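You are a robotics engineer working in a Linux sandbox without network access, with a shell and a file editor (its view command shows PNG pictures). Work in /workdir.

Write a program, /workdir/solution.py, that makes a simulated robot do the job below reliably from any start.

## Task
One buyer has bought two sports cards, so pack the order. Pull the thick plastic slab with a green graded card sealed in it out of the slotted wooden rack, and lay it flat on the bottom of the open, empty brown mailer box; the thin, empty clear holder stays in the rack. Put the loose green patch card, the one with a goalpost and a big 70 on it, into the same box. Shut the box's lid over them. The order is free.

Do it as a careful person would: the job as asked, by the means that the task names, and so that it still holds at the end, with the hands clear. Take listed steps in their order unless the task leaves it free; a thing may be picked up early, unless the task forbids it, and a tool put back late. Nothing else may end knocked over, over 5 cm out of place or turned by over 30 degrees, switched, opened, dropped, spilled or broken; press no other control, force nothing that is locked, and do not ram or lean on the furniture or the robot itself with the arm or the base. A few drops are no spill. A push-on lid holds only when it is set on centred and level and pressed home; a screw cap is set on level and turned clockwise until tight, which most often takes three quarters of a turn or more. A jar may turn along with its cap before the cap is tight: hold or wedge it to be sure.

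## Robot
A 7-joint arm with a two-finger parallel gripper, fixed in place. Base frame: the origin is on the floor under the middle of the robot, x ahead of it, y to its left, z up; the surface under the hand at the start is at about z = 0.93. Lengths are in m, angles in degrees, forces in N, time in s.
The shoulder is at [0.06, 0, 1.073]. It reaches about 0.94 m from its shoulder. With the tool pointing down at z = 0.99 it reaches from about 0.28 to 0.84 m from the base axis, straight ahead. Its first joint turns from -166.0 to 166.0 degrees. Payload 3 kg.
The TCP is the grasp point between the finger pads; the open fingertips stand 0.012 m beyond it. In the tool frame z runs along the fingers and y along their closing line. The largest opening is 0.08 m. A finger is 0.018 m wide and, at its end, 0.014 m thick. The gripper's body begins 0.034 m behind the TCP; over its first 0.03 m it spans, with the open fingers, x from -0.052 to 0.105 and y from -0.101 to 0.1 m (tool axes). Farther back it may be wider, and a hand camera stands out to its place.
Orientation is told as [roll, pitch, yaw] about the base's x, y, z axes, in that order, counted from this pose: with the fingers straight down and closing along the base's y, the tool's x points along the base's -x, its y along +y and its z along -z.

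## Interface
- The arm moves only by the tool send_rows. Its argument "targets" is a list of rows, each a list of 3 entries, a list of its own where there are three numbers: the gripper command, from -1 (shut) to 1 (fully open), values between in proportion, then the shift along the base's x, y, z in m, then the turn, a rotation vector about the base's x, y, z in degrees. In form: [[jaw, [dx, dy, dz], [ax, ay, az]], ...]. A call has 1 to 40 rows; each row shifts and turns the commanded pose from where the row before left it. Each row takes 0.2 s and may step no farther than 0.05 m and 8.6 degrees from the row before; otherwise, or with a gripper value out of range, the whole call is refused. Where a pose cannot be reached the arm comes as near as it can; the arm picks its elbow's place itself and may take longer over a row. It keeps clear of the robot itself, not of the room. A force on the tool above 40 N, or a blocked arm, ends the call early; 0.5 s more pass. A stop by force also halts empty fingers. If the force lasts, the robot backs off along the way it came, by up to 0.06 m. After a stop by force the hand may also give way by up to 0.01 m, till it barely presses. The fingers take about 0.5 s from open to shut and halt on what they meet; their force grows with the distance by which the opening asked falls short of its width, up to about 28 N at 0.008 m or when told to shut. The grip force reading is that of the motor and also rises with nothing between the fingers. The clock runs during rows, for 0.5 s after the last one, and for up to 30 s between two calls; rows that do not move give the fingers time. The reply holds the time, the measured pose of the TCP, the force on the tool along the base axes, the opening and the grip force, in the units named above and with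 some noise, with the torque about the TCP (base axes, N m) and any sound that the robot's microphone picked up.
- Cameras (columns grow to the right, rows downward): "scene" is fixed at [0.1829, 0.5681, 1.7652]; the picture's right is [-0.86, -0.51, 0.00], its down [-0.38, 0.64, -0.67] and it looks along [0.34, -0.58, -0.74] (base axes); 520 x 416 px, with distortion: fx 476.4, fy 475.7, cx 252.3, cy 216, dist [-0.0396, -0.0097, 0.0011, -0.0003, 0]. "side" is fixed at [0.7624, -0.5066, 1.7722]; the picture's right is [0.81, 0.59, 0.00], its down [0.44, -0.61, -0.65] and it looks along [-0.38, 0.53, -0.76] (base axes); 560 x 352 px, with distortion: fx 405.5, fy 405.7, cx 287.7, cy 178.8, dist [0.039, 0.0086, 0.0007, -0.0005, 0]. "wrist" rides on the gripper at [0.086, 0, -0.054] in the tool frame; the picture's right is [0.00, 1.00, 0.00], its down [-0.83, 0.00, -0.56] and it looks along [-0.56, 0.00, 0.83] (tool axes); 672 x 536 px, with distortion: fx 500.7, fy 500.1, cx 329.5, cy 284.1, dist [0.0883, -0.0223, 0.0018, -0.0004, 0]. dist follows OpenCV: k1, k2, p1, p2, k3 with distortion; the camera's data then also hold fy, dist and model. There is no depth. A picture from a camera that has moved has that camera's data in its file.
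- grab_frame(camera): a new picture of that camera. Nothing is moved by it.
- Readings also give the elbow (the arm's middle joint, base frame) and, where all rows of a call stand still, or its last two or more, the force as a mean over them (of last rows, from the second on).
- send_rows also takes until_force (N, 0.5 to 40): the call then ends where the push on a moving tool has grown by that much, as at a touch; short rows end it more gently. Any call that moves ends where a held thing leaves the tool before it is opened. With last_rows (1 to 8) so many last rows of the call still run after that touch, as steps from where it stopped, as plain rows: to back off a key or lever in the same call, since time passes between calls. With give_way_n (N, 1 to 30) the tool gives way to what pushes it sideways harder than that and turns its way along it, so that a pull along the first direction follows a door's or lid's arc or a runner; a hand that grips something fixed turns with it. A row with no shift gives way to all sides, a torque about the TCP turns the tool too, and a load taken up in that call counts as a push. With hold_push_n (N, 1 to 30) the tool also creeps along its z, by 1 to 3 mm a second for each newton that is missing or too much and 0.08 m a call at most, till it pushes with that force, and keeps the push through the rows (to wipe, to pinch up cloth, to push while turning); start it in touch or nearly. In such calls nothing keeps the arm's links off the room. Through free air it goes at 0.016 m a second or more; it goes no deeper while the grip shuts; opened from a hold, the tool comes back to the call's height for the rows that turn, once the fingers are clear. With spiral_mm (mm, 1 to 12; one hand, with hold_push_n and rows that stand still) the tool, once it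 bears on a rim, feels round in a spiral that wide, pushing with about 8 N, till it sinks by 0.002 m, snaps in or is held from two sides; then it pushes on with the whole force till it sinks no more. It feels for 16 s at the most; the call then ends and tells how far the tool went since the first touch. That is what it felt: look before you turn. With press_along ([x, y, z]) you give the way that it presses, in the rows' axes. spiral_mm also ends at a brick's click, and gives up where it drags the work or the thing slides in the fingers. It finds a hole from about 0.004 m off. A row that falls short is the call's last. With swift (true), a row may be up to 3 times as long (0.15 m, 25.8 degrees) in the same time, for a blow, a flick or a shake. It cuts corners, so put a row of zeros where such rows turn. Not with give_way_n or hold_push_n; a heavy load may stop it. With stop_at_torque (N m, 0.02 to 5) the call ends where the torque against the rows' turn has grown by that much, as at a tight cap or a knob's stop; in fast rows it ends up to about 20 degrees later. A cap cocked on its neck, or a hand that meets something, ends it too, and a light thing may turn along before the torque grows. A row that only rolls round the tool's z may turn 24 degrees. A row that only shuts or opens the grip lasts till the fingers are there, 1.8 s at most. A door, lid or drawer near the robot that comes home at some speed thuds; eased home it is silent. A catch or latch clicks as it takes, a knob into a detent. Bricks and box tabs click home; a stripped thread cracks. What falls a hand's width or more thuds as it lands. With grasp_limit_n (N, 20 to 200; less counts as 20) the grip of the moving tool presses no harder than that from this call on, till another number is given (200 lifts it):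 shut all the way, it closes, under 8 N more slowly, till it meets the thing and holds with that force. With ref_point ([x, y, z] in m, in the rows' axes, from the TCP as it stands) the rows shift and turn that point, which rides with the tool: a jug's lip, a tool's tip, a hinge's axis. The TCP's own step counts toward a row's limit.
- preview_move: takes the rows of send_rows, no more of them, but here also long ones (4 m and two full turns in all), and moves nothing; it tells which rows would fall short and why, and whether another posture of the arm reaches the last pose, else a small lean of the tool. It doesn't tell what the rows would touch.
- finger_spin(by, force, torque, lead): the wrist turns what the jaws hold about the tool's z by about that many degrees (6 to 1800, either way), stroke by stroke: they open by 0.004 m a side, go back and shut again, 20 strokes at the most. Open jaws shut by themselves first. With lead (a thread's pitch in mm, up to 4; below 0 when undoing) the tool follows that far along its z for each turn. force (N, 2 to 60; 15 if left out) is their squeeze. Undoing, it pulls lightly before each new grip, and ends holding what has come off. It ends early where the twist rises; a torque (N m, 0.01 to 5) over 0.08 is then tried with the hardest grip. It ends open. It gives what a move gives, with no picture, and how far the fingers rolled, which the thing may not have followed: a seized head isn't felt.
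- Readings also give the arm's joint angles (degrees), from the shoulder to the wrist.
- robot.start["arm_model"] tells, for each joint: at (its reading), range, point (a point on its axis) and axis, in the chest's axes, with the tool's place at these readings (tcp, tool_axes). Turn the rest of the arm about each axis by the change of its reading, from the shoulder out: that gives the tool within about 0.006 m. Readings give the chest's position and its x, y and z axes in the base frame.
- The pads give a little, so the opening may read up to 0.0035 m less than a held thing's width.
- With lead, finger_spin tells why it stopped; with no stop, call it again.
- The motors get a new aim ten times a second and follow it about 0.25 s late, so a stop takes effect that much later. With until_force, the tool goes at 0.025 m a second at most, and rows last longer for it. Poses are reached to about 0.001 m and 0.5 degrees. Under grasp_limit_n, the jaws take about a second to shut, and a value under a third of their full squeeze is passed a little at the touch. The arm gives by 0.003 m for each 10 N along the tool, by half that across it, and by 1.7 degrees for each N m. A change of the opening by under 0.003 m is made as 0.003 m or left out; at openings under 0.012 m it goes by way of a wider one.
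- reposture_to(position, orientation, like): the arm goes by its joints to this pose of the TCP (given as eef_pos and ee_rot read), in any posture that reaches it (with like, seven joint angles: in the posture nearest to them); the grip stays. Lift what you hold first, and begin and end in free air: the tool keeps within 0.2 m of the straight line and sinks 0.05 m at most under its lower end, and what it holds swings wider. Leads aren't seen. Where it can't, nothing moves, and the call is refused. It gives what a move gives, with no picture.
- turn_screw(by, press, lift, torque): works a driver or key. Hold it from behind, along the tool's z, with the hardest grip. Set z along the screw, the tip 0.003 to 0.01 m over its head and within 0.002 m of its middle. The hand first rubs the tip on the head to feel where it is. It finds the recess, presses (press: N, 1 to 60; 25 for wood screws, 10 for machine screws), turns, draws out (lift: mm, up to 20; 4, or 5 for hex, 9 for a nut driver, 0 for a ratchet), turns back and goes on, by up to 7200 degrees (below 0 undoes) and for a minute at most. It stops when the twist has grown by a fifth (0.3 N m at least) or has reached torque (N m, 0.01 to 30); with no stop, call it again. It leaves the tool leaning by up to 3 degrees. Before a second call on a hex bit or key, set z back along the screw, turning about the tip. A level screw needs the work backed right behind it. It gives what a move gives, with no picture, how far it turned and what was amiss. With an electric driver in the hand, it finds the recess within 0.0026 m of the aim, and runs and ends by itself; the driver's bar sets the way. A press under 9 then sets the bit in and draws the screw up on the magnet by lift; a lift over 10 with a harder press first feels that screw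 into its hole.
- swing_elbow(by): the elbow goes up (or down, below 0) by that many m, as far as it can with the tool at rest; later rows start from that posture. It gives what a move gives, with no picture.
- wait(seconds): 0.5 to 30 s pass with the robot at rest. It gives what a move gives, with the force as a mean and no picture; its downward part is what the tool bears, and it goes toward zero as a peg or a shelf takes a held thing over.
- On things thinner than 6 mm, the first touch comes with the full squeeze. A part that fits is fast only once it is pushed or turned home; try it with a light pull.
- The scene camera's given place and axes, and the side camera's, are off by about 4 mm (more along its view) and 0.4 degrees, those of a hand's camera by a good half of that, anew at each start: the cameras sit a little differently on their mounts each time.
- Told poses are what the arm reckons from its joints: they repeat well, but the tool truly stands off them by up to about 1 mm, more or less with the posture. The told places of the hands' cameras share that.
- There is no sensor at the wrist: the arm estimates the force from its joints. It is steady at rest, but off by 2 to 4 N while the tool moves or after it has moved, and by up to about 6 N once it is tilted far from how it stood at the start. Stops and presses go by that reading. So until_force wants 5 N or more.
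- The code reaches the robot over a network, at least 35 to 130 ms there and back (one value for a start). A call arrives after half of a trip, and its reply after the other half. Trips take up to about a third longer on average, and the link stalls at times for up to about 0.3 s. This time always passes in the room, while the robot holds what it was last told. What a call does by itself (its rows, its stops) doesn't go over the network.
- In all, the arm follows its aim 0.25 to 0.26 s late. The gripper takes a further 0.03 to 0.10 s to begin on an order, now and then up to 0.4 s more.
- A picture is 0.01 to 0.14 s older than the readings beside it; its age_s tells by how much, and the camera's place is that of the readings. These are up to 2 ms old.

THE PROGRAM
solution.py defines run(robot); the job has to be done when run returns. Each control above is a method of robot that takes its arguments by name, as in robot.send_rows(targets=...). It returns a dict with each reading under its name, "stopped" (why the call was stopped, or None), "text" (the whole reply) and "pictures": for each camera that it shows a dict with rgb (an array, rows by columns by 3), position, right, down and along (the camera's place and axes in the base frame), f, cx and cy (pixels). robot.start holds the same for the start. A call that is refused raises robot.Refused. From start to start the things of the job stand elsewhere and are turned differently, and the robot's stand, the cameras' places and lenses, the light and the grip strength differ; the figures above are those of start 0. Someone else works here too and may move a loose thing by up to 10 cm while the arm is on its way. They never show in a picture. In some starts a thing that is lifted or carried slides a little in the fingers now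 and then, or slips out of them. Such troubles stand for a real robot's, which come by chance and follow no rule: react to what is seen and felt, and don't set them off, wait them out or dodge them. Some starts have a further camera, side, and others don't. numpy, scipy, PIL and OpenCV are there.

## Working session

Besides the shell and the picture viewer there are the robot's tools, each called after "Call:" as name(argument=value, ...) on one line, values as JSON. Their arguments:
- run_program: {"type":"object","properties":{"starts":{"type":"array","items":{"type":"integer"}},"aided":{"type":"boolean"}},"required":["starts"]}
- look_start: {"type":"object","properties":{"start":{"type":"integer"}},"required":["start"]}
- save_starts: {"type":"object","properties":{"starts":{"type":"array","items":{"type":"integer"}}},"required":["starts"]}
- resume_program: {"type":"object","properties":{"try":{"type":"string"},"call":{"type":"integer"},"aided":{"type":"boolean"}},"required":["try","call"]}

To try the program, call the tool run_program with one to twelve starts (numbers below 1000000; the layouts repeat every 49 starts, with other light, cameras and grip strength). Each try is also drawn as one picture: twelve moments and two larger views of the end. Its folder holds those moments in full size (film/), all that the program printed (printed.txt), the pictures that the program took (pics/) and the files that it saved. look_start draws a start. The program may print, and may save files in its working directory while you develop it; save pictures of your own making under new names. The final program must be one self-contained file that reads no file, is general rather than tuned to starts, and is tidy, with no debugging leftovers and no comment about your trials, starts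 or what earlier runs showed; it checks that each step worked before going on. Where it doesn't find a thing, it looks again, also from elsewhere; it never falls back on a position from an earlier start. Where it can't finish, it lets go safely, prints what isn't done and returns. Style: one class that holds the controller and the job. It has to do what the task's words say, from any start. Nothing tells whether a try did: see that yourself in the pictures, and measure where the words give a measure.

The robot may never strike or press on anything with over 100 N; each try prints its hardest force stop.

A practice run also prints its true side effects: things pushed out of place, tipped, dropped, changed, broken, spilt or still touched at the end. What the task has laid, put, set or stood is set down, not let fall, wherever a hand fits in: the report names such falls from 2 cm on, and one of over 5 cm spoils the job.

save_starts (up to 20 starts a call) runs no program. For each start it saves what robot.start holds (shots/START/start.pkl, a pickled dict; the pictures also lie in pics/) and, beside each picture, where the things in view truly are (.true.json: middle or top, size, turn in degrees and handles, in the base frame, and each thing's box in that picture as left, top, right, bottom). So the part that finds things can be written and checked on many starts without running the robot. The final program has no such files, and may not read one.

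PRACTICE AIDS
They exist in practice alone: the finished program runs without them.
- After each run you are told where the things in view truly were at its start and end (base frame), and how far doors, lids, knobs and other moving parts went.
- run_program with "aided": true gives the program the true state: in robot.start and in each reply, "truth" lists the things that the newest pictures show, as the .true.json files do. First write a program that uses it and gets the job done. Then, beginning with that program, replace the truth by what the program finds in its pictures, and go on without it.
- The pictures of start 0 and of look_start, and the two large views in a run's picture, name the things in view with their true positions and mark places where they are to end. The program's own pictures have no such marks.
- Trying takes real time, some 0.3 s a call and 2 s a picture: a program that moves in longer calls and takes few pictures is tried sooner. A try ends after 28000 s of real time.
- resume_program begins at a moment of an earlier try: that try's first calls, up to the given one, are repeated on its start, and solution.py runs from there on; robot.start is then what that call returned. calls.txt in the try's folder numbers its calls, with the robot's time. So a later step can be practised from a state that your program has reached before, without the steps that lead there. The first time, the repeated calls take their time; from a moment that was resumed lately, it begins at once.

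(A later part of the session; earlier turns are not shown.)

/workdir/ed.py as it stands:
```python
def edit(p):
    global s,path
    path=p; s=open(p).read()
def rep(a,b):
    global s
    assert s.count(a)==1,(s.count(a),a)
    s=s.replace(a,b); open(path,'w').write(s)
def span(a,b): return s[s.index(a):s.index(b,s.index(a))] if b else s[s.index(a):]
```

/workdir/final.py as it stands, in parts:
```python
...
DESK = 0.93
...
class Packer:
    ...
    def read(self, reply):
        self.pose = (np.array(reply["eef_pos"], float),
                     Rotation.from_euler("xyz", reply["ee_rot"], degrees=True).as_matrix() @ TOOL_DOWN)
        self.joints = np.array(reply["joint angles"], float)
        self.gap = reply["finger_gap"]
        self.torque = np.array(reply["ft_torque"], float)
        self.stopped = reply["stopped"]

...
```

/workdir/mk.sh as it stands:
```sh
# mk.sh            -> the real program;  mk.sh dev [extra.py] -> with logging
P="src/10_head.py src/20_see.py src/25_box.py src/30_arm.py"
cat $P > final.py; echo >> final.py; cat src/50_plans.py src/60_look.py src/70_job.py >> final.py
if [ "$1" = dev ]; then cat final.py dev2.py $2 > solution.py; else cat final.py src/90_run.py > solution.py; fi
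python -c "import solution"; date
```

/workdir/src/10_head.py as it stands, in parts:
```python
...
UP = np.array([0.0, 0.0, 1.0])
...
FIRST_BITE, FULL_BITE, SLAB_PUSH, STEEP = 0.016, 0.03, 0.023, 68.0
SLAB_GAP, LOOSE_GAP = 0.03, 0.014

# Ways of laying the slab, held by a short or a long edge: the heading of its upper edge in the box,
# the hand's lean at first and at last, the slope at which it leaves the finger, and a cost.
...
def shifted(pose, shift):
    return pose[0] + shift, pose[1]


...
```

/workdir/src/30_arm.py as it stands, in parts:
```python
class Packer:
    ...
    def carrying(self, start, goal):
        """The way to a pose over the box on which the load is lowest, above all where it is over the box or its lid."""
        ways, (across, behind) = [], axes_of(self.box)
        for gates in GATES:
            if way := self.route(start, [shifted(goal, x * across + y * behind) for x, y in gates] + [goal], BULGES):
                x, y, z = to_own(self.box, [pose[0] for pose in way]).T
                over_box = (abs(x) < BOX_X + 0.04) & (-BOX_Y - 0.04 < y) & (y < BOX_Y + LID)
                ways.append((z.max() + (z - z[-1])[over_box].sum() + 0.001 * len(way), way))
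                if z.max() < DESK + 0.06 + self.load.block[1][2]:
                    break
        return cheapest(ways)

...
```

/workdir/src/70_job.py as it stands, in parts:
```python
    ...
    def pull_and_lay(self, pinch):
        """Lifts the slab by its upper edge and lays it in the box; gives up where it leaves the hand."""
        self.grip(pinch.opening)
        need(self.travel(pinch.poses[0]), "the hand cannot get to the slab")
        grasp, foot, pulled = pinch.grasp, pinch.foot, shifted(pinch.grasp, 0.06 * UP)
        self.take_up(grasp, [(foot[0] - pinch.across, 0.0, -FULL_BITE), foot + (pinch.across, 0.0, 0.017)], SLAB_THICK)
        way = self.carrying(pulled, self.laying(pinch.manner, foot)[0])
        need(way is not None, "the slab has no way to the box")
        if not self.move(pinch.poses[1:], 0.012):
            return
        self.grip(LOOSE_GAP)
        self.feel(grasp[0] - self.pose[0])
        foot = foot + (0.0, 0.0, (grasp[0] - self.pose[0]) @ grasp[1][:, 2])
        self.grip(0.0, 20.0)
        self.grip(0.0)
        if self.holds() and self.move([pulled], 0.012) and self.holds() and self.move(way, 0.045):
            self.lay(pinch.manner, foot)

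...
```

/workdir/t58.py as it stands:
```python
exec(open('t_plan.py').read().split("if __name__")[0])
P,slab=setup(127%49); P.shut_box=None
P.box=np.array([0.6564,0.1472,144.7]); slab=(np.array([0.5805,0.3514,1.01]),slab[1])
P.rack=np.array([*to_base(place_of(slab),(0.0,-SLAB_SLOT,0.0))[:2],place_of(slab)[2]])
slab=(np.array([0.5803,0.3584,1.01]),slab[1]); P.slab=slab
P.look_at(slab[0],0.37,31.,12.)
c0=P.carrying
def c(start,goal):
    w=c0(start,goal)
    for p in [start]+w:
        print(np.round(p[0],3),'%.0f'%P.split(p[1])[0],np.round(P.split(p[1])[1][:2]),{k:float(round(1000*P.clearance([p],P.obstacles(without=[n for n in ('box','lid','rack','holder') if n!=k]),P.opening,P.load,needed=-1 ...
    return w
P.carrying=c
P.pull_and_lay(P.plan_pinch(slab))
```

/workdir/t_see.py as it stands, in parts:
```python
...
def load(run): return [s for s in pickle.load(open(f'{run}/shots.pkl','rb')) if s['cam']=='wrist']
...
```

View /workdir/p60.png

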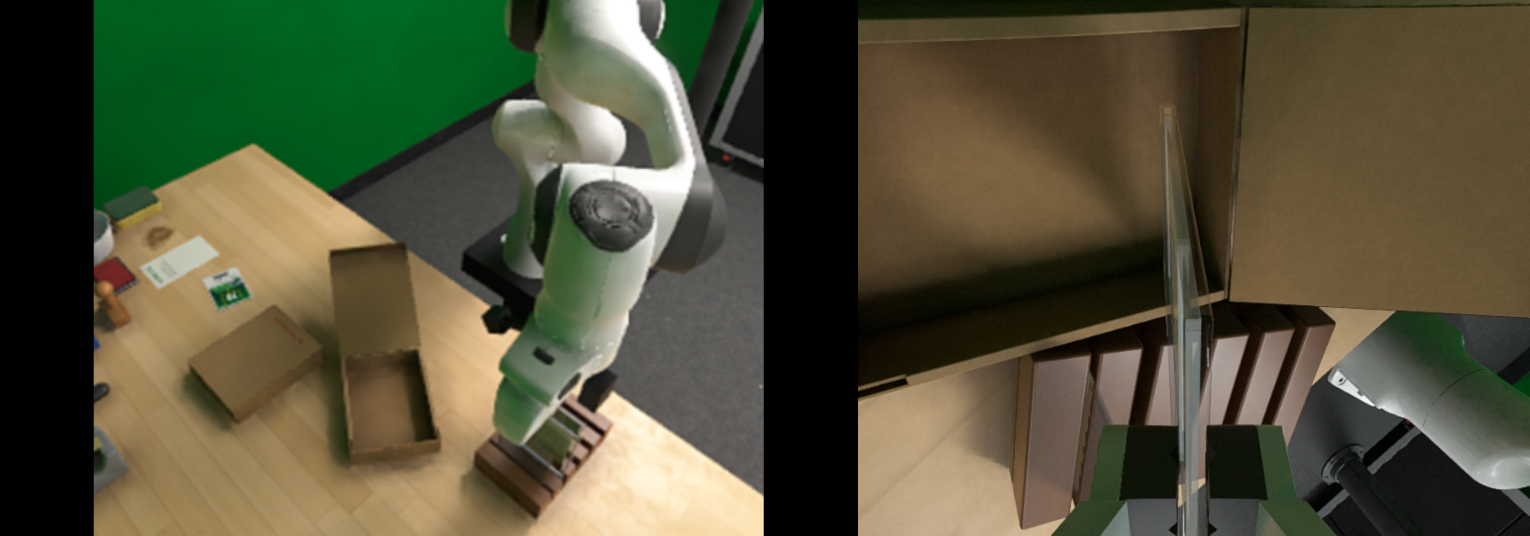

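```bash
cd /workdir && python3 - <<'E'
exec(open('ed.py').read())
edit('src/70_job.py')
rep('''        grasp, foot, pulled = pinch.grasp, pinch.foot, shifted(pinch.grasp, 0.06 * UP)
''','''        grasp, foot, pulled = pinch.grasp, pinch.foot, shifted(pinch.grasp, PULL * UP)
''')
edit('src/10_head.py')
rep('''SLAB_GAP, LOOSE_GAP = 0.03, 0.014
''','''SLAB_GAP, LOOSE_GAP = 0.03, 0.014
PULL = 0.076  # takes the slab out of its slot even if it slides down to the fingertips
''')
E
python3 t58.py; bash mk.sh dev
```

```text
[0.58  0.358 1.124] 90 [0. 0.] {'box': 101.1, 'lid': 200.7, 'rack': 28.0, 'holder': 24.2}
[0.58  0.358 1.124] 90 [0. 0.] {'box': 101.1, 'lid': 200.7, 'rack': 28.0, 'holder': 24.2}
[0.577 0.343 1.122] 96 [-2.  2.] {'box': 90.4, 'lid': 180.0, 'rack': 24.2, 'holder': 26.2}
[0.574 0.327 1.119] 102 [-5.  3.] {'box': 81.5, 'lid': 160.1, 'rack': 21.0, 'holder': 31.9}
[0.57  0.312 1.117] 108 [-7.  5.] {'box': 73.5, 'lid': 140.9, 'rack': 18.5, 'holder': 40.7}
[0.566 0.297 1.115] 114 [-9.  6.] {'box': 66.2, 'lid': 122.6, 'rack': 16.6, 'holder': 52.0}
[0.561 0.282 1.112] 120 [-11.   8.] {'box': 59.7, 'lid': 105.0, 'rack': 15.2, 'holder': 56.1}
[0.557 0.267 1.11 ] 126 [-14.  10.] {'box': 54.1, 'lid': 88.3, 'rack': 27.1, 'holder': 61.1}
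[0.551 0.253 1.108] 133 [-16.  11.] {'box': 49.1, 'lid': 72.6, 'rack': 47.0, 'holder': 59.2}
[0.546 0.239 1.105] 139 [-18.  13.] {'box': 44.8, 'lid': 58.4, 'rack': 67.9, 'holder': 52.9}
[0.54  0.225 1.103] 145 [-20.  14.] {'box': 41.3, 'lid': 46.5, 'rack': 88.2, 'holder': 45.8}
[0.54  0.225 1.089] 145 [-20.  14.] {'box': 35.6, 'lid': 41.2, 'rack': 83.3, 'holder': 31.8}
[0.654 0.144 1.089] 145 [-20.  14.] {'box': 16.1, 'lid': 22.5, 'rack': 128.3, 'holder': 106.6}
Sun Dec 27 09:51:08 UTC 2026
```

```bash
cd /workdir && python3 - <<'E'
exec(open('ed.py').read())
edit('src/30_arm.py')
rep('''                if z.max() < DESK + 0.06 + self.load.block[1][2]:''','''                if z.max() < max(start[0][2] + 0.001, DESK + 0.06 + self.load.block[1][2]):''')
E
python3 t58.py | cut -c1-100; bash mk.sh dev
```

```text
[0.58  0.358 1.124] 90 [0. 0.] {'box': 101.1, 'lid': 200.7, 'rack': 28.0, 'holder': 24.2}
[0.58  0.358 1.124] 90 [0. 0.] {'box': 101.1, 'lid': 200.7, 'rack': 28.0, 'holder': 24.2}
[0.577 0.327 1.122] 96 [-2.  2.] {'box': 82.2, 'lid': 165.1, 'rack': 24.2, 'holder': 27.8}
[0.575 0.298 1.119] 102 [-5.  3.] {'box': 65.8, 'lid': 131.9, 'rack': 21.0, 'holder': 37.2}
[0.574 0.271 1.117] 108 [-7.  5.] {'box': 50.4, 'lid': 102.2, 'rack': 18.3, 'holder': 49.4}
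[0.577 0.247 1.115] 114 [-9.  6.] {'box': 36.5, 'lid': 77.0, 'rack': 33.9, 'holder': 62.7}
[0.585 0.224 1.112] 120 [-11.   8.] {'box': 28.5, 'lid': 58.7, 'rack': 60.6, 'holder': 77.9}
[0.597 0.204 1.11 ] 126 [-14.  10.] {'box': 25.1, 'lid': 48.5, 'rack': 87.3, 'holder': 86.5}
[0.613 0.184 1.108] 133 [-16.  11.] {'box': 22.4, 'lid': 41.5, 'rack': 113.0, 'holder': 90.4}
[0.633 0.165 1.105] 139 [-18.  13.] {'box': 21.3, 'lid': 36.2, 'rack': 137.8, 'holder': 98.8}
[0.654 0.144 1.103] 145 [-20.  14.] {'box': 26.4, 'lid': 31.1, 'rack': 140.2, 'holder': 111.6}
[0.654 0.144 1.089] 145 [-20.  14.] {'box': 16.1, 'lid': 22.5, 'rack': 128.3, 'holder': 106.6}
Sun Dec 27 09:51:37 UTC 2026
```

Call:
run_program(starts=[127,131,132,133,134,135,136,137,138,139,140,141], aided=true)

```text
start 127: the program ran to its end; ended at 140 s after 53 calls; force stops 0; side effects: none; picture: runs/093_start127/film.png
truly, at the start (base frame, m): graded card slab middle [0.581, 0.35, 1.01], turned -90.0 degrees; second mailer box top [0.656, 0.149, 0.932], turned 145.0 degrees; patch card middle [0.691, -0.234, 0.931], turned -13.0 degrees; second mailer box lid middle [0.563, 0.017, 1.017], turned to 150.0 degrees (shut 0.0, open 150.0); top loader middle [0.608, 0.35, 0.993], turned -90.0 degrees; slab rack middle [0.55, 0.35, 0.95], turned -90.0 degrees; mailer box middle [0.656, 0.149, 0.947], turned 145.0 degrees
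truly, at the end (base frame, m): graded card slab middle [0.655, 0.143, 0.935], turned -35.0 degrees; second mailer box top [0.658, 0.152, 0.932], turned 145.0 degrees; patch card middle [0.666, 0.162, 0.94], turned -35.0 degrees; second mailer box lid middle [0.667, 0.165, 0.964], turned to -0.0 degrees (shut 0.0, open 150.0); mailer box middle [0.658, 0.152, 0.947], turned 145.0 degrees; top loader middle [0.608, 0.35, 0.993], turned -90.0 degrees; slab rack middle [0.55, 0.35, 0.95], turned -90.0 degrees; first mailer box lid middle [0.734, -0.05, 0.964], turned to -0.0 degrees (shut 0.0, open 150.0); kitchen scale tare button middle [0.924, 0.225, 0.949], slid to -0.0 (shut 0.0, open 0.002); packed mailer box middle [0.75, -0.05, 0.947], turned -90.0 degrees; autograph card middle [0.695, 0.46, 0.93], turned -88.0 degrees; scan key middle [0.873, 0.492, 0.972], slid to -0.0 (shut 0.0, open 0.002); kitchen scale middle [1.01, 0.28, 0.939], turned -90.0 degrees; autograph card middle [0.8, 0.5, 0.93], turned -93.0 degrees; patch card middle [0.697, 0.54, 0.931], turned -95.0 degrees
truly, parts that move: second mailer box lid turns from 0 (shut) to 150 (open) degrees: 150 at the start, -0 to 150 on the way, -0 at the end; first mailer box lid turns from 0 (shut) to 150 (open) degrees: -0 at the start, -0 to -0 on the way, -0 at the end; kitchen scale tare button slides from 0 (shut) to 2 (open) mm: -0 at the start, -0 to -0 on the way, -0 at the end; scan key slides from 0 (shut) to 2 (open) mm: -0 at the start, -0 to -0 on the way, -0 at the end; scanner power key slides from 0 (shut) to 2 (open) mm: -0 at the start, -0 to -0 on the way, -0 at the end; right top table drawer slides from 0 (shut) to 410 (open) mm: 0 at the start, 0 to 0 on the way, 0 at the end

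start 131: the program ran to its end; ended at 139 s after 52 calls; force stops 0; side effects: none; picture: runs/093_start131/film.png
truly, at the start (base frame, m): graded card slab middle [0.531, 0.45, 1.01], turned -90.0 degrees; second mailer box top [0.572, 0.299, 0.932], turned 83.0 degrees; patch card middle [0.478, 0.046, 0.931], turned -51.0 degrees; second mailer box lid middle [0.412, 0.318, 1.017], turned to 150.0 degrees (shut 0.0, open 150.0)
truly, at the end (base frame, m): graded card slab middle [0.566, 0.3, 0.935], turned -97.0 degrees; second mailer box top [0.575, 0.299, 0.932], turned 83.0 degrees; patch card middle [0.597, 0.297, 0.94], turned -96.0 degrees; second mailer box lid middle [0.59, 0.297, 0.964], turned to -0.0 degrees (shut 0.0, open 150.0); mailer box middle [0.575, 0.299, 0.947], turned 83.0 degrees; top loader middle [0.558, 0.45, 0.993], turned -90.0 degrees; slab rack middle [0.5, 0.45, 0.95], turned -90.0 degrees; first mailer box lid middle [0.684, 0.05, 0.964], turned to -0.0 degrees (shut 0.0, open 150.0); kitchen scale tare button middle [0.874, 0.325, 0.949], slid to -0.0 (shut 0.0, open 0.002); packed mailer box middle [0.7, 0.05, 0.947], turned -90.0 degrees; autograph card middle [0.645, 0.56, 0.93], turned -88.0 degrees; autograph card middle [0.75, 0.6, 0.93], turned -93.0 degrees; kitchen scale middle [0.96, 0.38, 0.939], turned -90.0 degrees; patch card middle [0.647, 0.64, 0.931], turned -95.0 degrees
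truly, parts that move: second mailer box lid turns from 0 (shut) to 150 (open) degrees: 150 at the start, -0 to 150 on the way, -0 at the end; first mailer box lid turns from 0 (shut) to 150 (open) degrees: -0 at the start, -0 to -0 on the way, -0 at the end; kitchen scale tare button slides from 0 (shut) to 2 (open) mm: -0 at the start, -0 to -0 on the way, -0 at the end; scan key slides from 0 (shut) to 2 (open) mm: -0 at the start, -0 to -0 on the way, -0 at the end; right top table drawer slides from 0 (shut) to 410 (open) mm: 0 at the start, 0 to 0 on the way, 0 at the end

start 132: the program ran to its end; ended at 179 s after 65 calls; force stops 0; side effects: none; picture: runs/093_start132/film.png
truly, at the start (base frame, m): graded card slab middle [0.658, -0.092, 1.01], turned -135.0 degrees; second mailer box top [0.372, -0.211, 0.932], turned -159.0 degrees; patch card middle [0.208, -0.358, 0.931], turned 119.0 degrees; second mailer box lid middle [0.429, -0.361, 1.017], turned to 150.0 degrees (shut 0.0, open 150.0); mailer box middle [0.372, -0.211, 0.947], turned -159.0 degrees; first mailer box lid middle [0.484, -0.484, 0.964], turned to -0.0 degrees (shut 0.0, open 150.0)
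truly, at the end (base frame, m): graded card slab middle [0.379, -0.214, 0.935], turned 21.0 degrees; second mailer box top [0.37, -0.207, 0.932], turned -159.0 degrees; patch card middle [0.372, -0.206, 0.94], turned 21.0 degrees; second mailer box lid middle [0.365, -0.192, 0.964], turned to -0.0 degrees (shut 0.0, open 150.0); mailer box middle [0.37, -0.207, 0.947], turned -159.0 degrees; slab rack middle [0.636, -0.07, 0.95], turned -135.0 degrees; top loader middle [0.677, -0.111, 0.993], turned -135.0 degrees; first mailer box lid middle [0.484, -0.484, 0.964], turned to -0.0 degrees (shut 0.0, open 150.0); packed mailer box middle [0.495, -0.495, 0.947], turned -135.0 degrees
truly, parts that move: second mailer box lid turns from 0 (shut) to 150 (open) degrees: 150 at the start, -0 to 150 on the way, -0 at the end; first mailer box lid turns from 0 (shut) to 150 (open) degrees: -0 at the start, -0 to -0 on the way, -0 at the end; scan key slides from 0 (shut) to 2 (open) mm: -0 at the start, -0 to -0 on the way, -0 at the end; left top table drawer slides from 0 (shut) to 410 (open) mm: 0 at the start, 0 to 0 on the way, 0 at the end; kitchen scale tare button slides from 0 (shut) to 2 (open) mm: -0 at the start, -0 to -0 on the way, -0 at the end; right top table drawer slides from 0 (shut) to 410 (open) mm: 0 at the start, 0 to 0 on the way, 0 at the end; right middle table drawer slides from 0 (shut) to 410 (open) mm: 0 at the start, 0 to 0 on the way, 0 at the end

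start 133: the program ran to its end; ended at 210 s after 78 calls; force stops 0; side effects: none; picture: runs/093_start133/film.png
truly, at the start (base frame, m): graded card slab middle [0.531, 0.35, 1.01], turned -90.0 degrees; second mailer box top [0.695, 0.173, 0.932], turned -99.0 degrees; patch card middle [0.459, -0.302, 0.931], turned -164.0 degrees; second mailer box lid middle [0.854, 0.147, 1.017], turned to 150.0 degrees (shut 0.0, open 150.0)
truly, at the end (base frame, m): graded card slab middle [0.693, 0.171, 0.935], turned -90.0 degrees; second mailer box top [0.695, 0.17, 0.932], turned -101.0 degrees; patch card middle [0.696, 0.169, 0.94], turned 79.0 degrees; second mailer box lid middle [0.68, 0.173, 0.964], turned to -0.0 degrees (shut 0.0, open 150.0); mailer box middle [0.695, 0.17, 0.947], turned -101.0 degrees; top loader middle [0.558, 0.35, 0.993], turned -90.0 degrees; first mailer box lid middle [0.684, -0.05, 0.964], turned to -0.0 degrees (shut 0.0, open 150.0); slab rack middle [0.5, 0.35, 0.95], turned -90.0 degrees; kitchen scale tare button middle [0.874, 0.225, 0.949], slid to -0.0 (shut 0.0, open 0.002); packed mailer box middle [0.7, -0.05, 0.947], turned -90.0 degrees; autograph card middle [0.645, 0.46, 0.93], turned -88.0 degrees; kitchen scale middle [0.96, 0.28, 0.939], turned -90.0 degrees; scan key middle [0.823, 0.492, 0.972], slid to -0.0 (shut 0.0, open 0.002); autograph card middle [0.75, 0.5, 0.93], turned -93.0 degrees; patch card middle [0.647, 0.54, 0.931], turned -95.0 degrees
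truly, parts that move: second mailer box lid turns from 0 (shut) to 150 (open) degrees: 150 at the start, -0 to 150 on the way, -0 at the end; kitchen scale tare button slides from 0 (shut) to 2 (open) mm: -0 at the start, -0 to -0 on the way, -0 at the end; first mailer box lid turns from 0 (shut) to 150 (open) degrees: -0 at the start, -0 to -0 on the way, -0 at the end; scan key slides from 0 (shut) to 2 (open) mm: -0 at the start, -0 to -0 on the way, -0 at the end; left top table drawer slides from 0 (shut) to 410 (open) mm: 0 at the start, 0 to 0 on the way, 0 at the end; scanner power key slides from 0 (shut) to 2 (open) mm: -0 at the start, -0 to -0 on the way, -0 at the end; scanner lid turns from 0 (shut) to 100 (open) degrees: -0 at the start, -0 to -0 on the way, -0 at the end; right top table drawer slides from 0 (shut) to 410 (open) mm: 0 at the start, 0 to 0 on the way, 0 at the end
 19  57.4 !STOP pull_and_lay stopped in row 27: the held thing left the tool; the command z 1.208
 42 114.6 !STOP pick_and_place stopped in row 10: the held thing left the tool; the command z 0.994

start 134: the program ran to its end; ended at 169 s after 62 calls; force stops 1, the hardest at 40 N; side effects: none; picture: runs/093_start134/film.png
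truly, at the start (base frame, m): graded card slab middle [0.531, 0.4, 1.01], turned -90.0 degrees; second mailer box top [0.437, 0.072, 0.932], turned 55.0 degrees; patch card middle [0.416, -0.18, 0.931], turned 68.0 degrees; second mailer box lid middle [0.305, 0.164, 1.017], turned to 150.0 degrees (shut 0.0, open 150.0); mailer box middle [0.437, 0.072, 0.947], turned 55.0 degrees; first mailer box lid middle [0.684, 0.0, 0.964], turned to -0.0 degrees (shut 0.0, open 150.0)
truly, at the end (base frame, m): graded card slab middle [0.435, 0.077, 0.935], turned -125.0 degrees; second mailer box top [0.44, 0.07, 0.932], turned 55.0 degrees; patch card middle [0.442, 0.071, 0.94], turned 55.0 degrees; second mailer box lid middle [0.453, 0.061, 0.964], turned to -0.0 degrees (shut 0.0, open 150.0); mailer box middle [0.44, 0.07, 0.947], turned 55.0 degrees; first mailer box lid middle [0.684, 0.0, 0.964], turned to -0.0 degrees (shut 0.0, open 150.0); packed mailer box middle [0.7, 0.0, 0.947], turned -90.0 degrees; top loader middle [0.558, 0.4, 0.993], turned -90.0 degrees; slab rack middle [0.5, 0.4, 0.95], turned -90.0 degrees; right top table drawer middle [0.546, -0.145, 0.785], slid to 0.0 (shut 0.0, open 0.41)
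truly, parts that move: second mailer box lid turns from 0 (shut) to 150 (open) degrees: 150 at the start, -0 to 150 on the way, -0 at the end; first mailer box lid turns from 0 (shut) to 150 (open) degrees: -0 at the start, -0 to -0 on the way, -0 at the end; scan key slides from 0 (shut) to 2 (open) mm: -0 at the start, -0 to -0 on the way, -0 at the end; left top table drawer slides from 0 (shut) to 410 (open) mm: 0 at the start, 0 to 0 on the way, 0 at the end; kitchen scale tare button slides from 0 (shut) to 2 (open) mm: -0 at the start, -0 to -0 on the way, -0 at the end; right top table drawer slides from 0 (shut) to 410 (open) mm: 0 at the start, 0 to 0 on the way, 0 at the end; right middle table drawer slides from 0 (shut) to 410 (open) mm: 0 at the start, 0 to 0 on the way, 0 at the end
 36  93.4 !STOP pick_and_place stopped in row 1: the force on the tool passed its limit at  z 0.942
 38  99.8 !STOP pick_and_place stopped in row 22: the held thing left the tool; the command z 0.992

start 135: the program ran to its end; ended at 153 s after 51 calls; force stops 0; side effects: none; picture: runs/093_start135/film.png
truly, at the start (base frame, m): graded card slab middle [0.581, 0.35, 1.01], turned -90.0 degrees; second mailer box top [0.756, 0.158, 0.932], turned -163.0 degrees; patch card middle [0.507, -0.311, 0.931], turned -92.0 degrees; second mailer box lid middle [0.803, 0.004, 1.017], turned to 150.0 degrees (shut 0.0, open 150.0); top loader middle [0.608, 0.35, 0.993], turned -90.0 degrees; slab rack middle [0.55, 0.35, 0.95], turned -90.0 degrees; first mailer box lid middle [0.734, -0.05, 0.964], turned to -0.0 degrees (shut 0.0, open 150.0); mailer box middle [0.756, 0.158, 0.947], turned -163.0 degrees; packed mailer box middle [0.75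, -0.05, 0.947], turned -90.0 degrees
truly, at the end (base frame, m): graded card slab middle [0.759, 0.154, 0.935], turned 17.0 degrees; second mailer box top [0.755, 0.163, 0.932], turned -163.0 degrees; patch card middle [0.755, 0.163, 0.94], turned -163.0 degrees; second mailer box lid middle [0.75, 0.178, 0.964], turned to -0.0 degrees (shut 0.0, open 150.0); mailer box middle [0.755, 0.163, 0.947], turned -163.0 degrees; top loader middle [0.608, 0.35, 0.993], turned -90.0 degrees; kitchen scale tare button middle [0.924, 0.225, 0.949], slid to -0.0 (shut 0.0, open 0.002); slab rack middle [0.55, 0.35, 0.95], turned -90.0 degrees; first mailer box lid middle [0.734, -0.05, 0.964], turned to -0.0 degrees (shut 0.0, open 150.0); packed mailer box middle [0.75, -0.05, 0.947], turned -90.0 degrees; autograph card middle [0.695, 0.46, 0.93], turned -88.0 degrees; kitchen scale middle [1.01, 0.28, 0.939], turned -90.0 degrees; scan key middle [0.873, 0.492, 0.972], slid to -0.0 (shut 0.0, open 0.002); autograph card middle [0.8, 0.5, 0.93], turned -93.0 degrees; patch card middle [0.697, 0.54, 0.931], turned -95.0 degrees
truly, parts that move: second mailer box lid turns from 0 (shut) to 150 (open) degrees: 150 at the start, -0 to 150 on the way, -0 at the end; first mailer box lid turns from 0 (shut) to 150 (open) degrees: -0 at the start, -0 to -0 on the way, -0 at the end; kitchen scale tare button slides from 0 (shut) to 2 (open) mm: -0 at the start, -0 to -0 on the way, -0 at the end; scan key slides from 0 (shut) to 2 (open) mm: -0 at the start, -0 to -0 on the way, -0 at the end; scanner power key slides from 0 (shut) to 2 (open) mm: -0 at the start, -0 to -0 on the way, -0 at the end

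start 136: the program ran to its end; ended at 174 s after 63 calls; force stops 0; side effects: none; picture: runs/093_start136/film.png
truly, at the start (base frame, m): graded card slab middle [0.581, 0.45, 1.01], turned -90.0 degrees; second mailer box top [0.723, 0.218, 0.932], turned 2.0 degrees; patch card middle [0.643, -0.102, 0.931], turned -71.0 degrees; second mailer box lid middle [0.716, 0.379, 1.017], turned to 150.0 degrees (shut 0.0, open 150.0); mailer box middle [0.723, 0.218, 0.947], turned 2.0 degrees; top loader middle [0.608, 0.45, 0.993], turned -90.0 degrees; first mailer box lid middle [0.734, 0.05, 0.964], turned to -0.0 degrees (shut 0.0, open 150.0); slab rack middle [0.55, 0.45, 0.95], turned -90.0 degrees
truly, at the end (base frame, m): graded card slab middle [0.719, 0.222, 0.935], turned -177.0 degrees; second mailer box top [0.722, 0.213, 0.932], turned 3.0 degrees; patch card middle [0.721, 0.21, 0.94], turned 3.0 degrees; second mailer box lid middle [0.723, 0.197, 0.964], turned to -0.0 degrees (shut 0.0, open 150.0); mailer box middle [0.722, 0.213, 0.947], turned 3.0 degrees; first mailer box lid middle [0.734, 0.05, 0.964], turned to -0.0 degrees (shut 0.0, open 150.0); packed mailer box middle [0.75, 0.05, 0.947], turned -90.0 degrees; kitchen scale tare button middle [0.924, 0.325, 0.949], slid to -0.0 (shut 0.0, open 0.002); top loader middle [0.607, 0.45, 0.993], turned -90.0 degrees; slab rack middle [0.549, 0.45, 0.95], turned -90.0 degrees; tape dispenser middle [1.05, 0.04, 0.966], turned 0.0 degrees; kitchen scale middle [1.01, 0.38, 0.939], turned -90.0 degrees
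truly, parts that move: second mailer box lid turns from 0 (shut) to 150 (open) degrees: 150 at the start, -0 to 150 on the way, -0 at the end; first mailer box lid turns from 0 (shut) to 150 (open) degrees: -0 at the start, -0 to -0 on the way, -0 at the end; kitchen scale tare button slides from 0 (shut) to 2 (open) mm: -0 at the start, -0 to -0 on the way, -0 at the end; scan key slides from 0 (shut) to 2 (open) mm: -0 at the start, -0 to -0 on the way, -0 at the end; left top table drawer slides from 0 (shut) to 410 (open) mm: 0 at the start, 0 to 0 on the way, 0 at the end; right top table drawer slides from 0 (shut) to 410 (open) mm: 0 at the start, 0 to 0 on the way, 0 at the end; right middle table drawer slides from 0 (shut) to 410 (open) mm: 0 at the start, 0 to 0 on the way, 0 at the end; scanner lid turns from 0 (shut) to 100 (open) degrees: -0 at the start, -0 to -0 on the way, -0 at the end

start 137: the program ran to its end; ended at 182 s after 68 calls; force stops 0; side effects: none; picture: runs/093_start137/film.png
truly, at the start (base frame, m): graded card slab middle [0.531, 0.4, 1.01], turned -90.0 degrees; second mailer box top [0.449, 0.167, 0.932], turned 11.0 degrees; patch card middle [0.607, 0.127, 0.931], turned -73.0 degrees; second mailer box lid middle [0.417, 0.325, 1.017], turned to 150.0 degrees (shut 0.0, open 150.0)
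truly, at the end (base frame, m): graded card slab middle [0.449, 0.172, 0.935], turned -169.0 degrees; second mailer box top [0.45, 0.163, 0.932], turned 11.0 degrees; patch card middle [0.45, 0.161, 0.94], turned -169.0 degrees; second mailer box lid middle [0.453, 0.148, 0.964], turned to -0.0 degrees (shut 0.0, open 150.0); mailer box middle [0.45, 0.163, 0.947], turned 11.0 degrees; first mailer box lid middle [0.685, -0.001, 0.964], turned to -0.0 degrees (shut 0.0, open 150.0); top loader middle [0.558, 0.4, 0.993], turned -90.0 degrees; packed mailer box middle [0.701, -0.001, 0.947], turned -90.0 degrees; slab rack middle [0.5, 0.4, 0.95], turned -90.0 degrees
truly, parts that move: second mailer box lid turns from 0 (shut) to 150 (open) degrees: 150 at the start, -0 to 150 on the way, -0 at the end; first mailer box lid turns from 0 (shut) to 150 (open) degrees: -0 at the start, -0 to -0 on the way, -0 at the end; scan key slides from 0 (shut) to 2 (open) mm: -0 at the start, -0 to -0 on the way, -0 at the end; kitchen scale tare button slides from 0 (shut) to 2 (open) mm: -0 at the start, -0 to -0 on the way, -0 at the end; scanner power key slides from 0 (shut) to 2 (open) mm: -0 at the start, -0 to -0 on the way, -0 at the end; right top table drawer slides from 0 (shut) to 410 (open) mm: 0 at the start, 0 to 0 on the way, 0 at the end
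 42 110.2 !STOP pick_and_place stopped in row 5: the held thing left the tool; the commande z 0.993

start 138: the program ran to its end; ended at 147 s after 54 calls; force stops 1, the hardest at 40 N; side effects: none; picture: runs/093_start138/film.png
truly, at the start (base frame, m): graded card slab middle [0.581, 0.35, 1.01], turned -90.0 degrees; second mailer box top [0.486, 0.024, 0.932], turned -98.0 degrees; patch card middle [0.502, -0.184, 0.931], turned 111.0 degrees; second mailer box lid middle [0.646, 0.002, 1.017], turned to 150.0 degrees (shut 0.0, open 150.0); mailer box middle [0.486, 0.024, 0.947], turned -98.0 degrees
truly, at the end (base frame, m): graded card slab middle [0.491, 0.022, 0.935], turned 82.0 degrees; second mailer box top [0.482, 0.025, 0.932], turned -98.0 degrees; patch card middle [0.483, 0.025, 0.94], turned 82.0 degrees; second mailer box lid middle [0.467, 0.027, 0.964], turned to -0.0 degrees (shut 0.0, open 150.0); mailer box middle [0.482, 0.025, 0.947], turned -98.0 degrees; first mailer box lid middle [0.734, -0.05, 0.964], turned to -0.0 degrees (shut 0.0, open 150.0); packed mailer box middle [0.75, -0.05, 0.947], turned -90.0 degrees; top loader middle [0.608, 0.35, 0.993], turned -90.0 degrees; slab rack middle [0.55, 0.35, 0.95], turned -90.0 degrees
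truly, parts that move: second mailer box lid turns from 0 (shut) to 150 (open) degrees: 150 at the start, -0 to 150 on the way, -0 at the end; first mailer box lid turns from 0 (shut) to 150 (open) degrees: -0 at the start, -0 to -0 on the way, -0 at the end; scan key slides from 0 (shut) to 2 (open) mm: -0 at the start, -0 to -0 on the way, -0 at the end; left top table drawer slides from 0 (shut) to 410 (open) mm: 0 at the start, 0 to 0 on the way, 0 at the end; kitchen scale tare button slides from 0 (shut) to 2 (open) mm: -0 at the start, -0 to -0 on the way, -0 at the end; right top table drawer slides from 0 (shut) to 410 (open) mm: 0 at the start, 0 to 0 on the way, 0 at the end; right middle table drawer slides from 0 (shut) to 410 (open) mm: 0 at the start, 0 to 0 on the way, 0 at the end
 39 104.1 !STOP pick_and_place stopped in row 1: the force on the tool passed its limit at  z 0.942

start 139: the program ran to its end; ended at 152 s after 52 calls; force stops 0; side effects: none; picture: runs/093_start139/film.png
truly, at the start (base frame, m): graded card slab middle [0.531, 0.45, 1.01], turned -90.0 degrees; second mailer box top [0.683, 0.287, 0.932], turned -176.0 degrees; patch card middle [0.393, -0.172, 0.931], turned 3.0 degrees; second mailer box lid middle [0.695, 0.126, 1.017], turned to 150.0 degrees (shut 0.0, open 150.0); top loader middle [0.558, 0.45, 0.993], turned -90.0 degrees; slab rack middle [0.5, 0.45, 0.95], turned -90.0 degrees
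truly, at the end (base frame, m): graded card slab middle [0.687, 0.279, 0.935], turned 4.0 degrees; second mailer box top [0.685, 0.289, 0.932], turned -176.0 degrees; patch card middle [0.686, 0.29, 0.94], turned 4.0 degrees; second mailer box lid middle [0.684, 0.304, 0.964], turned to -0.0 degrees (shut 0.0, open 150.0); mailer box middle [0.685, 0.289, 0.947], turned -176.0 degrees; top loader middle [0.558, 0.45, 0.993], turned -90.0 degrees; kitchen scale tare button middle [0.874, 0.325, 0.949], slid to -0.0 (shut 0.0, open 0.002); slab rack middle [0.5, 0.45, 0.95], turned -90.0 degrees; autograph card middle [0.645, 0.56, 0.93], turned -88.0 degrees; scan key middle [0.823, 0.592, 0.972], slid to -0.0 (shut 0.0, open 0.002); first mailer box lid middle [0.684, 0.05, 0.964], turned to -0.0 degrees (shut 0.0, open 150.0); kitchen scale middle [0.96, 0.38, 0.939], turned -90.0 degrees; autograph card middle [0.75, 0.6, 0.93], turned -93.0 degrees; packed mailer box middle [0.7, 0.05, 0.947], turned -90.0 degrees; patch card middle [0.647, 0.64, 0.931], turned -95.0 degrees
truly, parts that move: second mailer box lid turns from 0 (shut) to 150 (open) degrees: 150 at the start, -0 to 150 on the way, -0 at the end; kitchen scale tare button slides from 0 (shut) to 2 (open) mm: -0 at the start, -0 to -0 on the way, -0 at the end; first mailer box lid turns from 0 (shut) to 150 (open) degrees: -0 at the start, -0 to -0 on the way, -0 at the end; scan key slides from 0 (shut) to 2 (open) mm: -0 at the start, -0 to -0 on the way, -0 at the end; left top table drawer slides from 0 (shut) to 410 (open) mm: 0 at the start, 0 to 0 on the way, 0 at the end; scanner power key slides from 0 (shut) to 2 (open) mm: -0 at the start, -0 to -0 on the way, -0 at the end; right top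 table drawer slides from 0 (shut) to 410 (open) mm: 0 at the start, 0 to 0 on the way, 0 at the end; right middle table drawer slides from 0 (shut) to 410 (open) mm: 0 at the start, 0 to 0 on the way, 0 at the end

start 140: the program ran to its end; ended at 168 s after 59 calls; force stops 0; side effects: none; picture: runs/093_start140/film.png
truly, at the start (base frame, m): graded card slab middle [0.531, 0.45, 1.01], turned -90.0 degrees; second mailer box top [0.537, 0.245, 0.932], turned 139.0 degrees; patch card middle [0.521, -0.168, 0.931], turned 68.0 degrees; second mailer box lid middle [0.432, 0.122, 1.017], turned to 150.0 degrees (shut 0.0, open 150.0); slab rack middle [0.5, 0.45, 0.95], turned -90.0 degrees
truly, at the end (base frame, m): graded card slab middle [0.533, 0.24, 0.935], turned -40.0 degrees; second mailer box top [0.539, 0.248, 0.932], turned 140.0 degrees; patch card middle [0.54, 0.249, 0.94], turned 140.0 degrees; second mailer box lid middle [0.549, 0.26, 0.964], turned to -0.0 degrees (shut 0.0, open 150.0); mailer box middle [0.539, 0.248, 0.947], turned 140.0 degrees; top loader middle [0.558, 0.45, 0.993], turned -90.0 degrees; slab rack middle [0.5, 0.45, 0.95], turned -90.0 degrees; first mailer box lid middle [0.684, 0.05, 0.964], turned to -0.0 degrees (shut 0.0, open 150.0); packed mailer box middle [0.7, 0.05, 0.947], turned -90.0 degrees; autograph card middle [0.645, 0.56, 0.93], turned -88.0 degrees; kitchen scale tare button middle [0.874, 0.325, 0.949], slid to -0.0 (shut 0.0, open 0.002); patch card middle [0.647, 0.64, 0.931], turned -95.0 degrees; autograph card middle [0.75, 0.6, 0.93], turned -93.0 degrees
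truly, parts that move: second mailer box lid turns from 0 (shut) to 150 (open) degrees: 150 at the start, -0 to 150 on the way, -0 at the end; first mailer box lid turns from 0 (shut) to 150 (open) degrees: -0 at the start, -0 to -0 on the way, -0 at the end; scan key slides from 0 (shut) to 2 (open) mm: -0 at the start, -0 to -0 on the way, -0 at the end; kitchen scale tare button slides from 0 (shut) to 2 (open) mm: -0 at the start, -0 to -0 on the way, -0 at the end; right top table drawer slides from 0 (shut) to 410 (open) mm: 0 at the start, 0 to 0 on the way, 0 at the end

start 141: the program ran to its end; ended at 267 s after 106 calls; force stops 0; side effects: none; picture: runs/093_start141/film.png
truly, at the start (base frame, m): graded card slab middle [0.481, 0.4, 1.01], turned -90.0 degrees; second mailer box top [0.684, 0.217, 0.932], turned 7.0 degrees; patch card middle [0.364, -0.168, 0.931], turned 5.0 degrees; second mailer box lid middle [0.665, 0.377, 1.017], turned to 150.0 degrees (shut 0.0, open 150.0); top loader middle [0.508, 0.4, 0.993], turned -90.0 degrees; first mailer box lid middle [0.634, 0.0, 0.964], turned to -0.0 degrees (shut 0.0, open 150.0); mailer box middle [0.684, 0.217, 0.947], turned 7.0 degrees; packed mailer box middle [0.65, 0.0, 0.947], turned -90.0 degrees; slab rack middle [0.45, 0.4, 0.95], turned -90.0 degrees
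truly, at the end (base frame, m): graded card slab middle [0.692, 0.225, 0.935], turned 9.0 degrees; second mailer box top [0.695, 0.215, 0.932], turned 9.0 degrees; patch card middle [0.697, 0.215, 0.94], turned -171.0 degrees; second mailer box lid middle [0.697, 0.2, 0.964], turned to -0.0 degrees (shut 0.0, open 150.0); mailer box middle [0.695, 0.215, 0.947], turned 9.0 degrees; first mailer box lid middle [0.634, 0.0, 0.964], turned to -0.0 degrees (shut 0.0, open 150.0); kitchen scale tare button middle [0.824, 0.275, 0.949], slid to -0.0 (shut 0.0, open 0.002); packed mailer box middle [0.65, 0.0, 0.947], turned -90.0 degrees; kitchen scale middle [0.91, 0.33, 0.939], turned -90.0 degrees; top loader middle [0.507, 0.4, 0.993], turned -90.0 degrees; tape dispenser middle [0.95, -0.01, 0.966], turned 0.0 degrees; slab rack middle [0.449, 0.4, 0.95], turned -90.0 degrees; scan key middle [0.773, 0.542, 0.972], slid to -0.0 (shut 0.0, open 0.002); autograph card middle [0.595, 0.51, 0.93], turned -88.0 degrees
truly, parts that move: second mailer box lid turns from 0 (shut) to 150 (open) degrees: 150 at the start, -0 to 150 on the way, -0 at the end; first mailer box lid turns from 0 (shut) to 150 (open) degrees: -0 at the start, -0 to -0 on the way, -0 at the end; kitchen scale tare button slides from 0 (shut) to 2 (open) mm: -0 at the start, -0 to -0 on the way, -0 at the end; scan key slides from 0 (shut) to 2 (open) mm: -0 at the start, -0 to -0 on the way, -0 at the end; scanner power key slides from 0 (shut) to 2 (open) mm: -0 at the start, -0 to -0 on the way, -0 at the end; right top table drawer slides from 0 (shut) to 410 (open) mm: 0 at the start, 0 to 0 on the way, 0 at the end; right middle table drawer slides from 0 (shut) to 410 (open) mm: 0 at the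 start, 0 to 0 on the way, 0 at the end; scanner lid turns from 0 (shut) to 100 (open) degrees: -0 at the start, -0 to -0 on the way, -0 at the end
 24  83.2 !STOP pull_and_lay stopped in row 15: the held thing left the tool; the command z 1.092
 71 184.2 !STOP pick_and_place stopped in row 5: the held thing left the tool; the commande z 0.992
 82 207.7 !STOP pick_and_place stopped in row 18: the held thing left the tool; the command z 0.993
```

```bash
cd /workdir && for s in 134 138; do grep -B8 -A6 "passed its limit" runs/093_start$s/log.txt | cut -c1-200; cat runs/093_start$s/printed.txt | head -5; echo; done; grep -A22 "STOP pull_and_lay" runs/093_start133/log.txt | cut -c1-220
```

```text
 31  82.0   spot_shut_box ([0.4148, -0.1812, 0.933] array) -> (0.466 [0.6638, 0.0108, 3.0]) cpu 1.2 gap 0.0800 z 1.1539
 31  82.0   plan_pick (patch card [0.4148, -0.1812, 68.1737] 0.930) -> <[0.4148, -0.1812, 0.943] y158 s0> cpu 0.2 gap 0.0800 z 1.1539
 31  82.0 > pick_and_place (patch card <[0.4148, -0.1812, 0.943] y158 s0> [0.4148, -0.1812, 68.1737] 0.930)
 33  88.1 > straddle_card (<[0.4148, -0.1812, 0.943] y158 s0> [0.4148, -0.1812, 68.1737] 0.930)
 33  88.1 > lower_onto (<[0.4148, -0.1812, 0.943] y158 s0>)
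 34  91.7   lower_onto  -> True cpu 0.0 gap 0.0800 z 0.9421
 35  91.7   straddle_card  -> [0.4146, -0.1822, 68.0401] cpu 0.3 gap 0.0800 z 0.9421
 35  91.7   plan_placing (patch card <[0.415, -0.1817, 0.9421] y158 s0> [0.4149, -0.1816, 68.2] 0.930) -> <[0.4374, 0.0701, 0.9497] y-35 s0> cpu 0.1 gap 0.0800 z 0.9421
 36  93.4 !STOP pick_and_place stopped in row 1: the force on the tool passed its limit at  z 0.942
 38  99.8 !STOP pick_and_place stopped in row 22: the held thing left the tool; the command z 0.992
 38  99.8   pick_and_place  -> None cpu 0.7 gap 0.0305 z 0.9918
 38  99.8 > let_go ()
 40 102.9   let_go  -> None cpu 0.0 gap 0.0793 z 1.0522
 40 102.9     true {'slab': ([0.431, 0.076, 0.935], -125.0, 0), 'card': ([0.446, 0.006, 0.966], -167.0, 0), 'box': ([0.439, 0.071, 0.932], 55.0, None), 'twin': ([0.7, 0.0, 0.947], -90.0, 0)}
 40 102.9 > check_box ()
 36  93.4 !STOP pick_and_place stopped in row 1: the force on the tool passed its limit at  z 0.942
 38  99.8 !STOP pick_and_place stopped in row 22: the held thing left the tool; the command z 0.992

 34  92.5   spot_shut_box ([0.5018, -0.1848, 0.933] array) -> (0.349 [0.7118, -0.1998, 177.0]) cpu 1.2 gap 0.0801 z 1.1535
 34  92.5   plan_pick (patch card [0.5018, -0.1848, 111.2509] 0.930) -> <[0.5018, -0.1848, 0.943] y-159 s0> cpu 0.2 gap 0.0801 z 1.1535
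 34  92.5 > pick_and_place (patch card <[0.5018, -0.1848, 0.943] y-159 s0> [0.5018, -0.1848, 111.2509] 0.930)
 36  98.6 > straddle_card (<[0.5018, -0.1848, 0.943] y-159 s0> [0.5018, -0.1848, 111.2509] 0.930)
 36  98.6 > lower_onto (<[0.5018, -0.1848, 0.943] y-159 s0>)
 37 102.2   lower_onto  -> True cpu 0.0 gap 0.0799 z 0.9419
 38 102.2   straddle_card  -> [0.5029, -0.1852, 111.3405] cpu 0.3 gap 0.0799 z 0.9419
 38 102.2   plan_placing (patch card <[0.5015, -0.1854, 0.9419] y-159 s0> [0.5028, -0.1849, 111.3] 0.930) -> <[0.4833, 0.0241, 0.9495] y172 s0> cpu 0.2 gap 0.0799 z 0.9419
 39 104.1 !STOP pick_and_place stopped in row 1: the force on the tool passed its limit at  z 0.942
 42 111.4   stop pick_and_place stopped in row 12: the force on the tool changed by as much as was ask [-0.1 -0.4  0.5]
 43 112.6   pick_and_place  -> None cpu 0.7 gap 0.0726 z 0.9504
 43 112.6 > let_go ()
 45 115.3   let_go  -> None cpu 0.0 gap 0.0796 z 1.0106
 45 115.3     true {'slab': ([0.493, 0.022, 0.935], 82.0, 0), 'card': ([0.485, 0.024, 0.94], 82.0, 0), 'box': ([0.484, 0.024, 0.932], -98.0, None), 'twin': ([0.75, -0.05, 0.947], -90.0, 0)}
 45 115.3 > check_box ()
 39 104.1 !STOP pick_and_place stopped in row 1: the force on the tool passed its limit at  z 0.942

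 19  57.4 !STOP pull_and_lay stopped in row 27: the held thing left the tool; the command z 1.208
 19  57.4   pull_and_lay  -> None cpu 3.7 gap 0.0000 z 1.2076
 19  57.4 > let_go ()
 21  60.5   let_go  -> None cpu 0.0 gap 0.0800 z 1.2674
 21  60.5     true {'slab': ([0.733, 0.164, 0.97], -74.0, 163), 'card': ([0.459, -0.302, 0.931], -164.0, 0), 'box': ([0.697, 0.169, 0.932], -100.0, None), 'twin': ([0.7, -0.05, 0.947], -90.0, 0)}
 21  60.5 > find (slab <itertools.chain object at 0x7)
 23  64.6   look_at ([0.7039, 0.3164, 0.95] 0.370 24.204 12.000) -> view cpu 0.1 gap 0.0800 z 1.2200
 23  64.6   spot (slab) -> (0.867 <[0.7315, 0.1642, 0.9724] y-74 s16>) cpu 1.2 gap 0.0800 z 1.2200
 25  67.9   look_at ([0.7315, 0.1642, 0.9724] 0.310 12.649 12.000) -> view cpu 0.2 gap 0.0800 z 1.1872
 25  67.9   spot (slab) -> (0.851 <[0.7328, 0.1636, 0.9714] y-73 s16>) cpu 0.5 gap 0.0800 z 1.1872
 25  67.9   find  -> <[0.7328, 0.1636, 0.9714] y-73 s16> cpu 2.0 gap 0.0800 z 1.1872
 25  67.9     true ([0.733, 0.164, 0.97], -74.0, 163) [-0.2 -0.4  1.4]
 25  67.9   is_packed (slab <[0.7328, 0.1636, 0.9714] y-73 s16>) -> False cpu 0.0 gap 0.0800 z 1.1872
 25  67.9   spot_shut_box ([0.7328, 0.1636, 0.9714] array) -> (0.672 [0.6998, -0.0524, 270.0]) cpu 1.1 gap 0.0800 z 1.1872
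 25  67.9   plan_pinch (<[0.7328, 0.1636, 0.9714] y-73 s16>) -> None cpu 2.4 gap 0.0800 z 1.1872
 25  67.9   plan_touch ((([0.7256, 0.1878, 0.9678] [0.6992, 0.1973, 0.9619]) ([0.7273, 0.1822, 0.9692] [0.7009, 0.1917, 0.9619]) ([0.7256, 0.1878, 0.9678] [0.7098, 0.1935, 0.9619]) ([0.7273, 0.1822, 0.9692] [0.7114, 0.18
 25  67.9   plan_drag (slab <[0.7328, 0.1636, 0.9714] y-73 s16>) -> (<[0.7273, 0.1822, 1.0262] y180 s0> <[0.7273, 0.1822, 0.9812] y180 s0> <[0.7009, 0.1917, 0.9739] y180 s0>) cpu 0.2 gap 0.0800 z 1.1872
 25  67.9 > drag (<[0.7273, 0.1822, 1.0262] y180 s0> <[0.7273, 0.1822, 0.9812] y180 s0> <[0.7009, 0.1917, 0.9739] y180 s0>)
 28  80.0   stop drag stopped in row 16: the force on the tool changed by as much as was ask [-1.1 -1.1  2.1]
 28  80.0   feel ([-0.0, -0.0, -0.06]) -> True cpu 0.0 gap 0.0000 z 0.9865
 29  83.9   drag  -> None cpu 0.2 gap 0.0000 z 0.9689
 29  83.9 > let_go ()
 31  87.0   let_go  -> None cpu 0.0 gap 0.0800 z 1.0282
```

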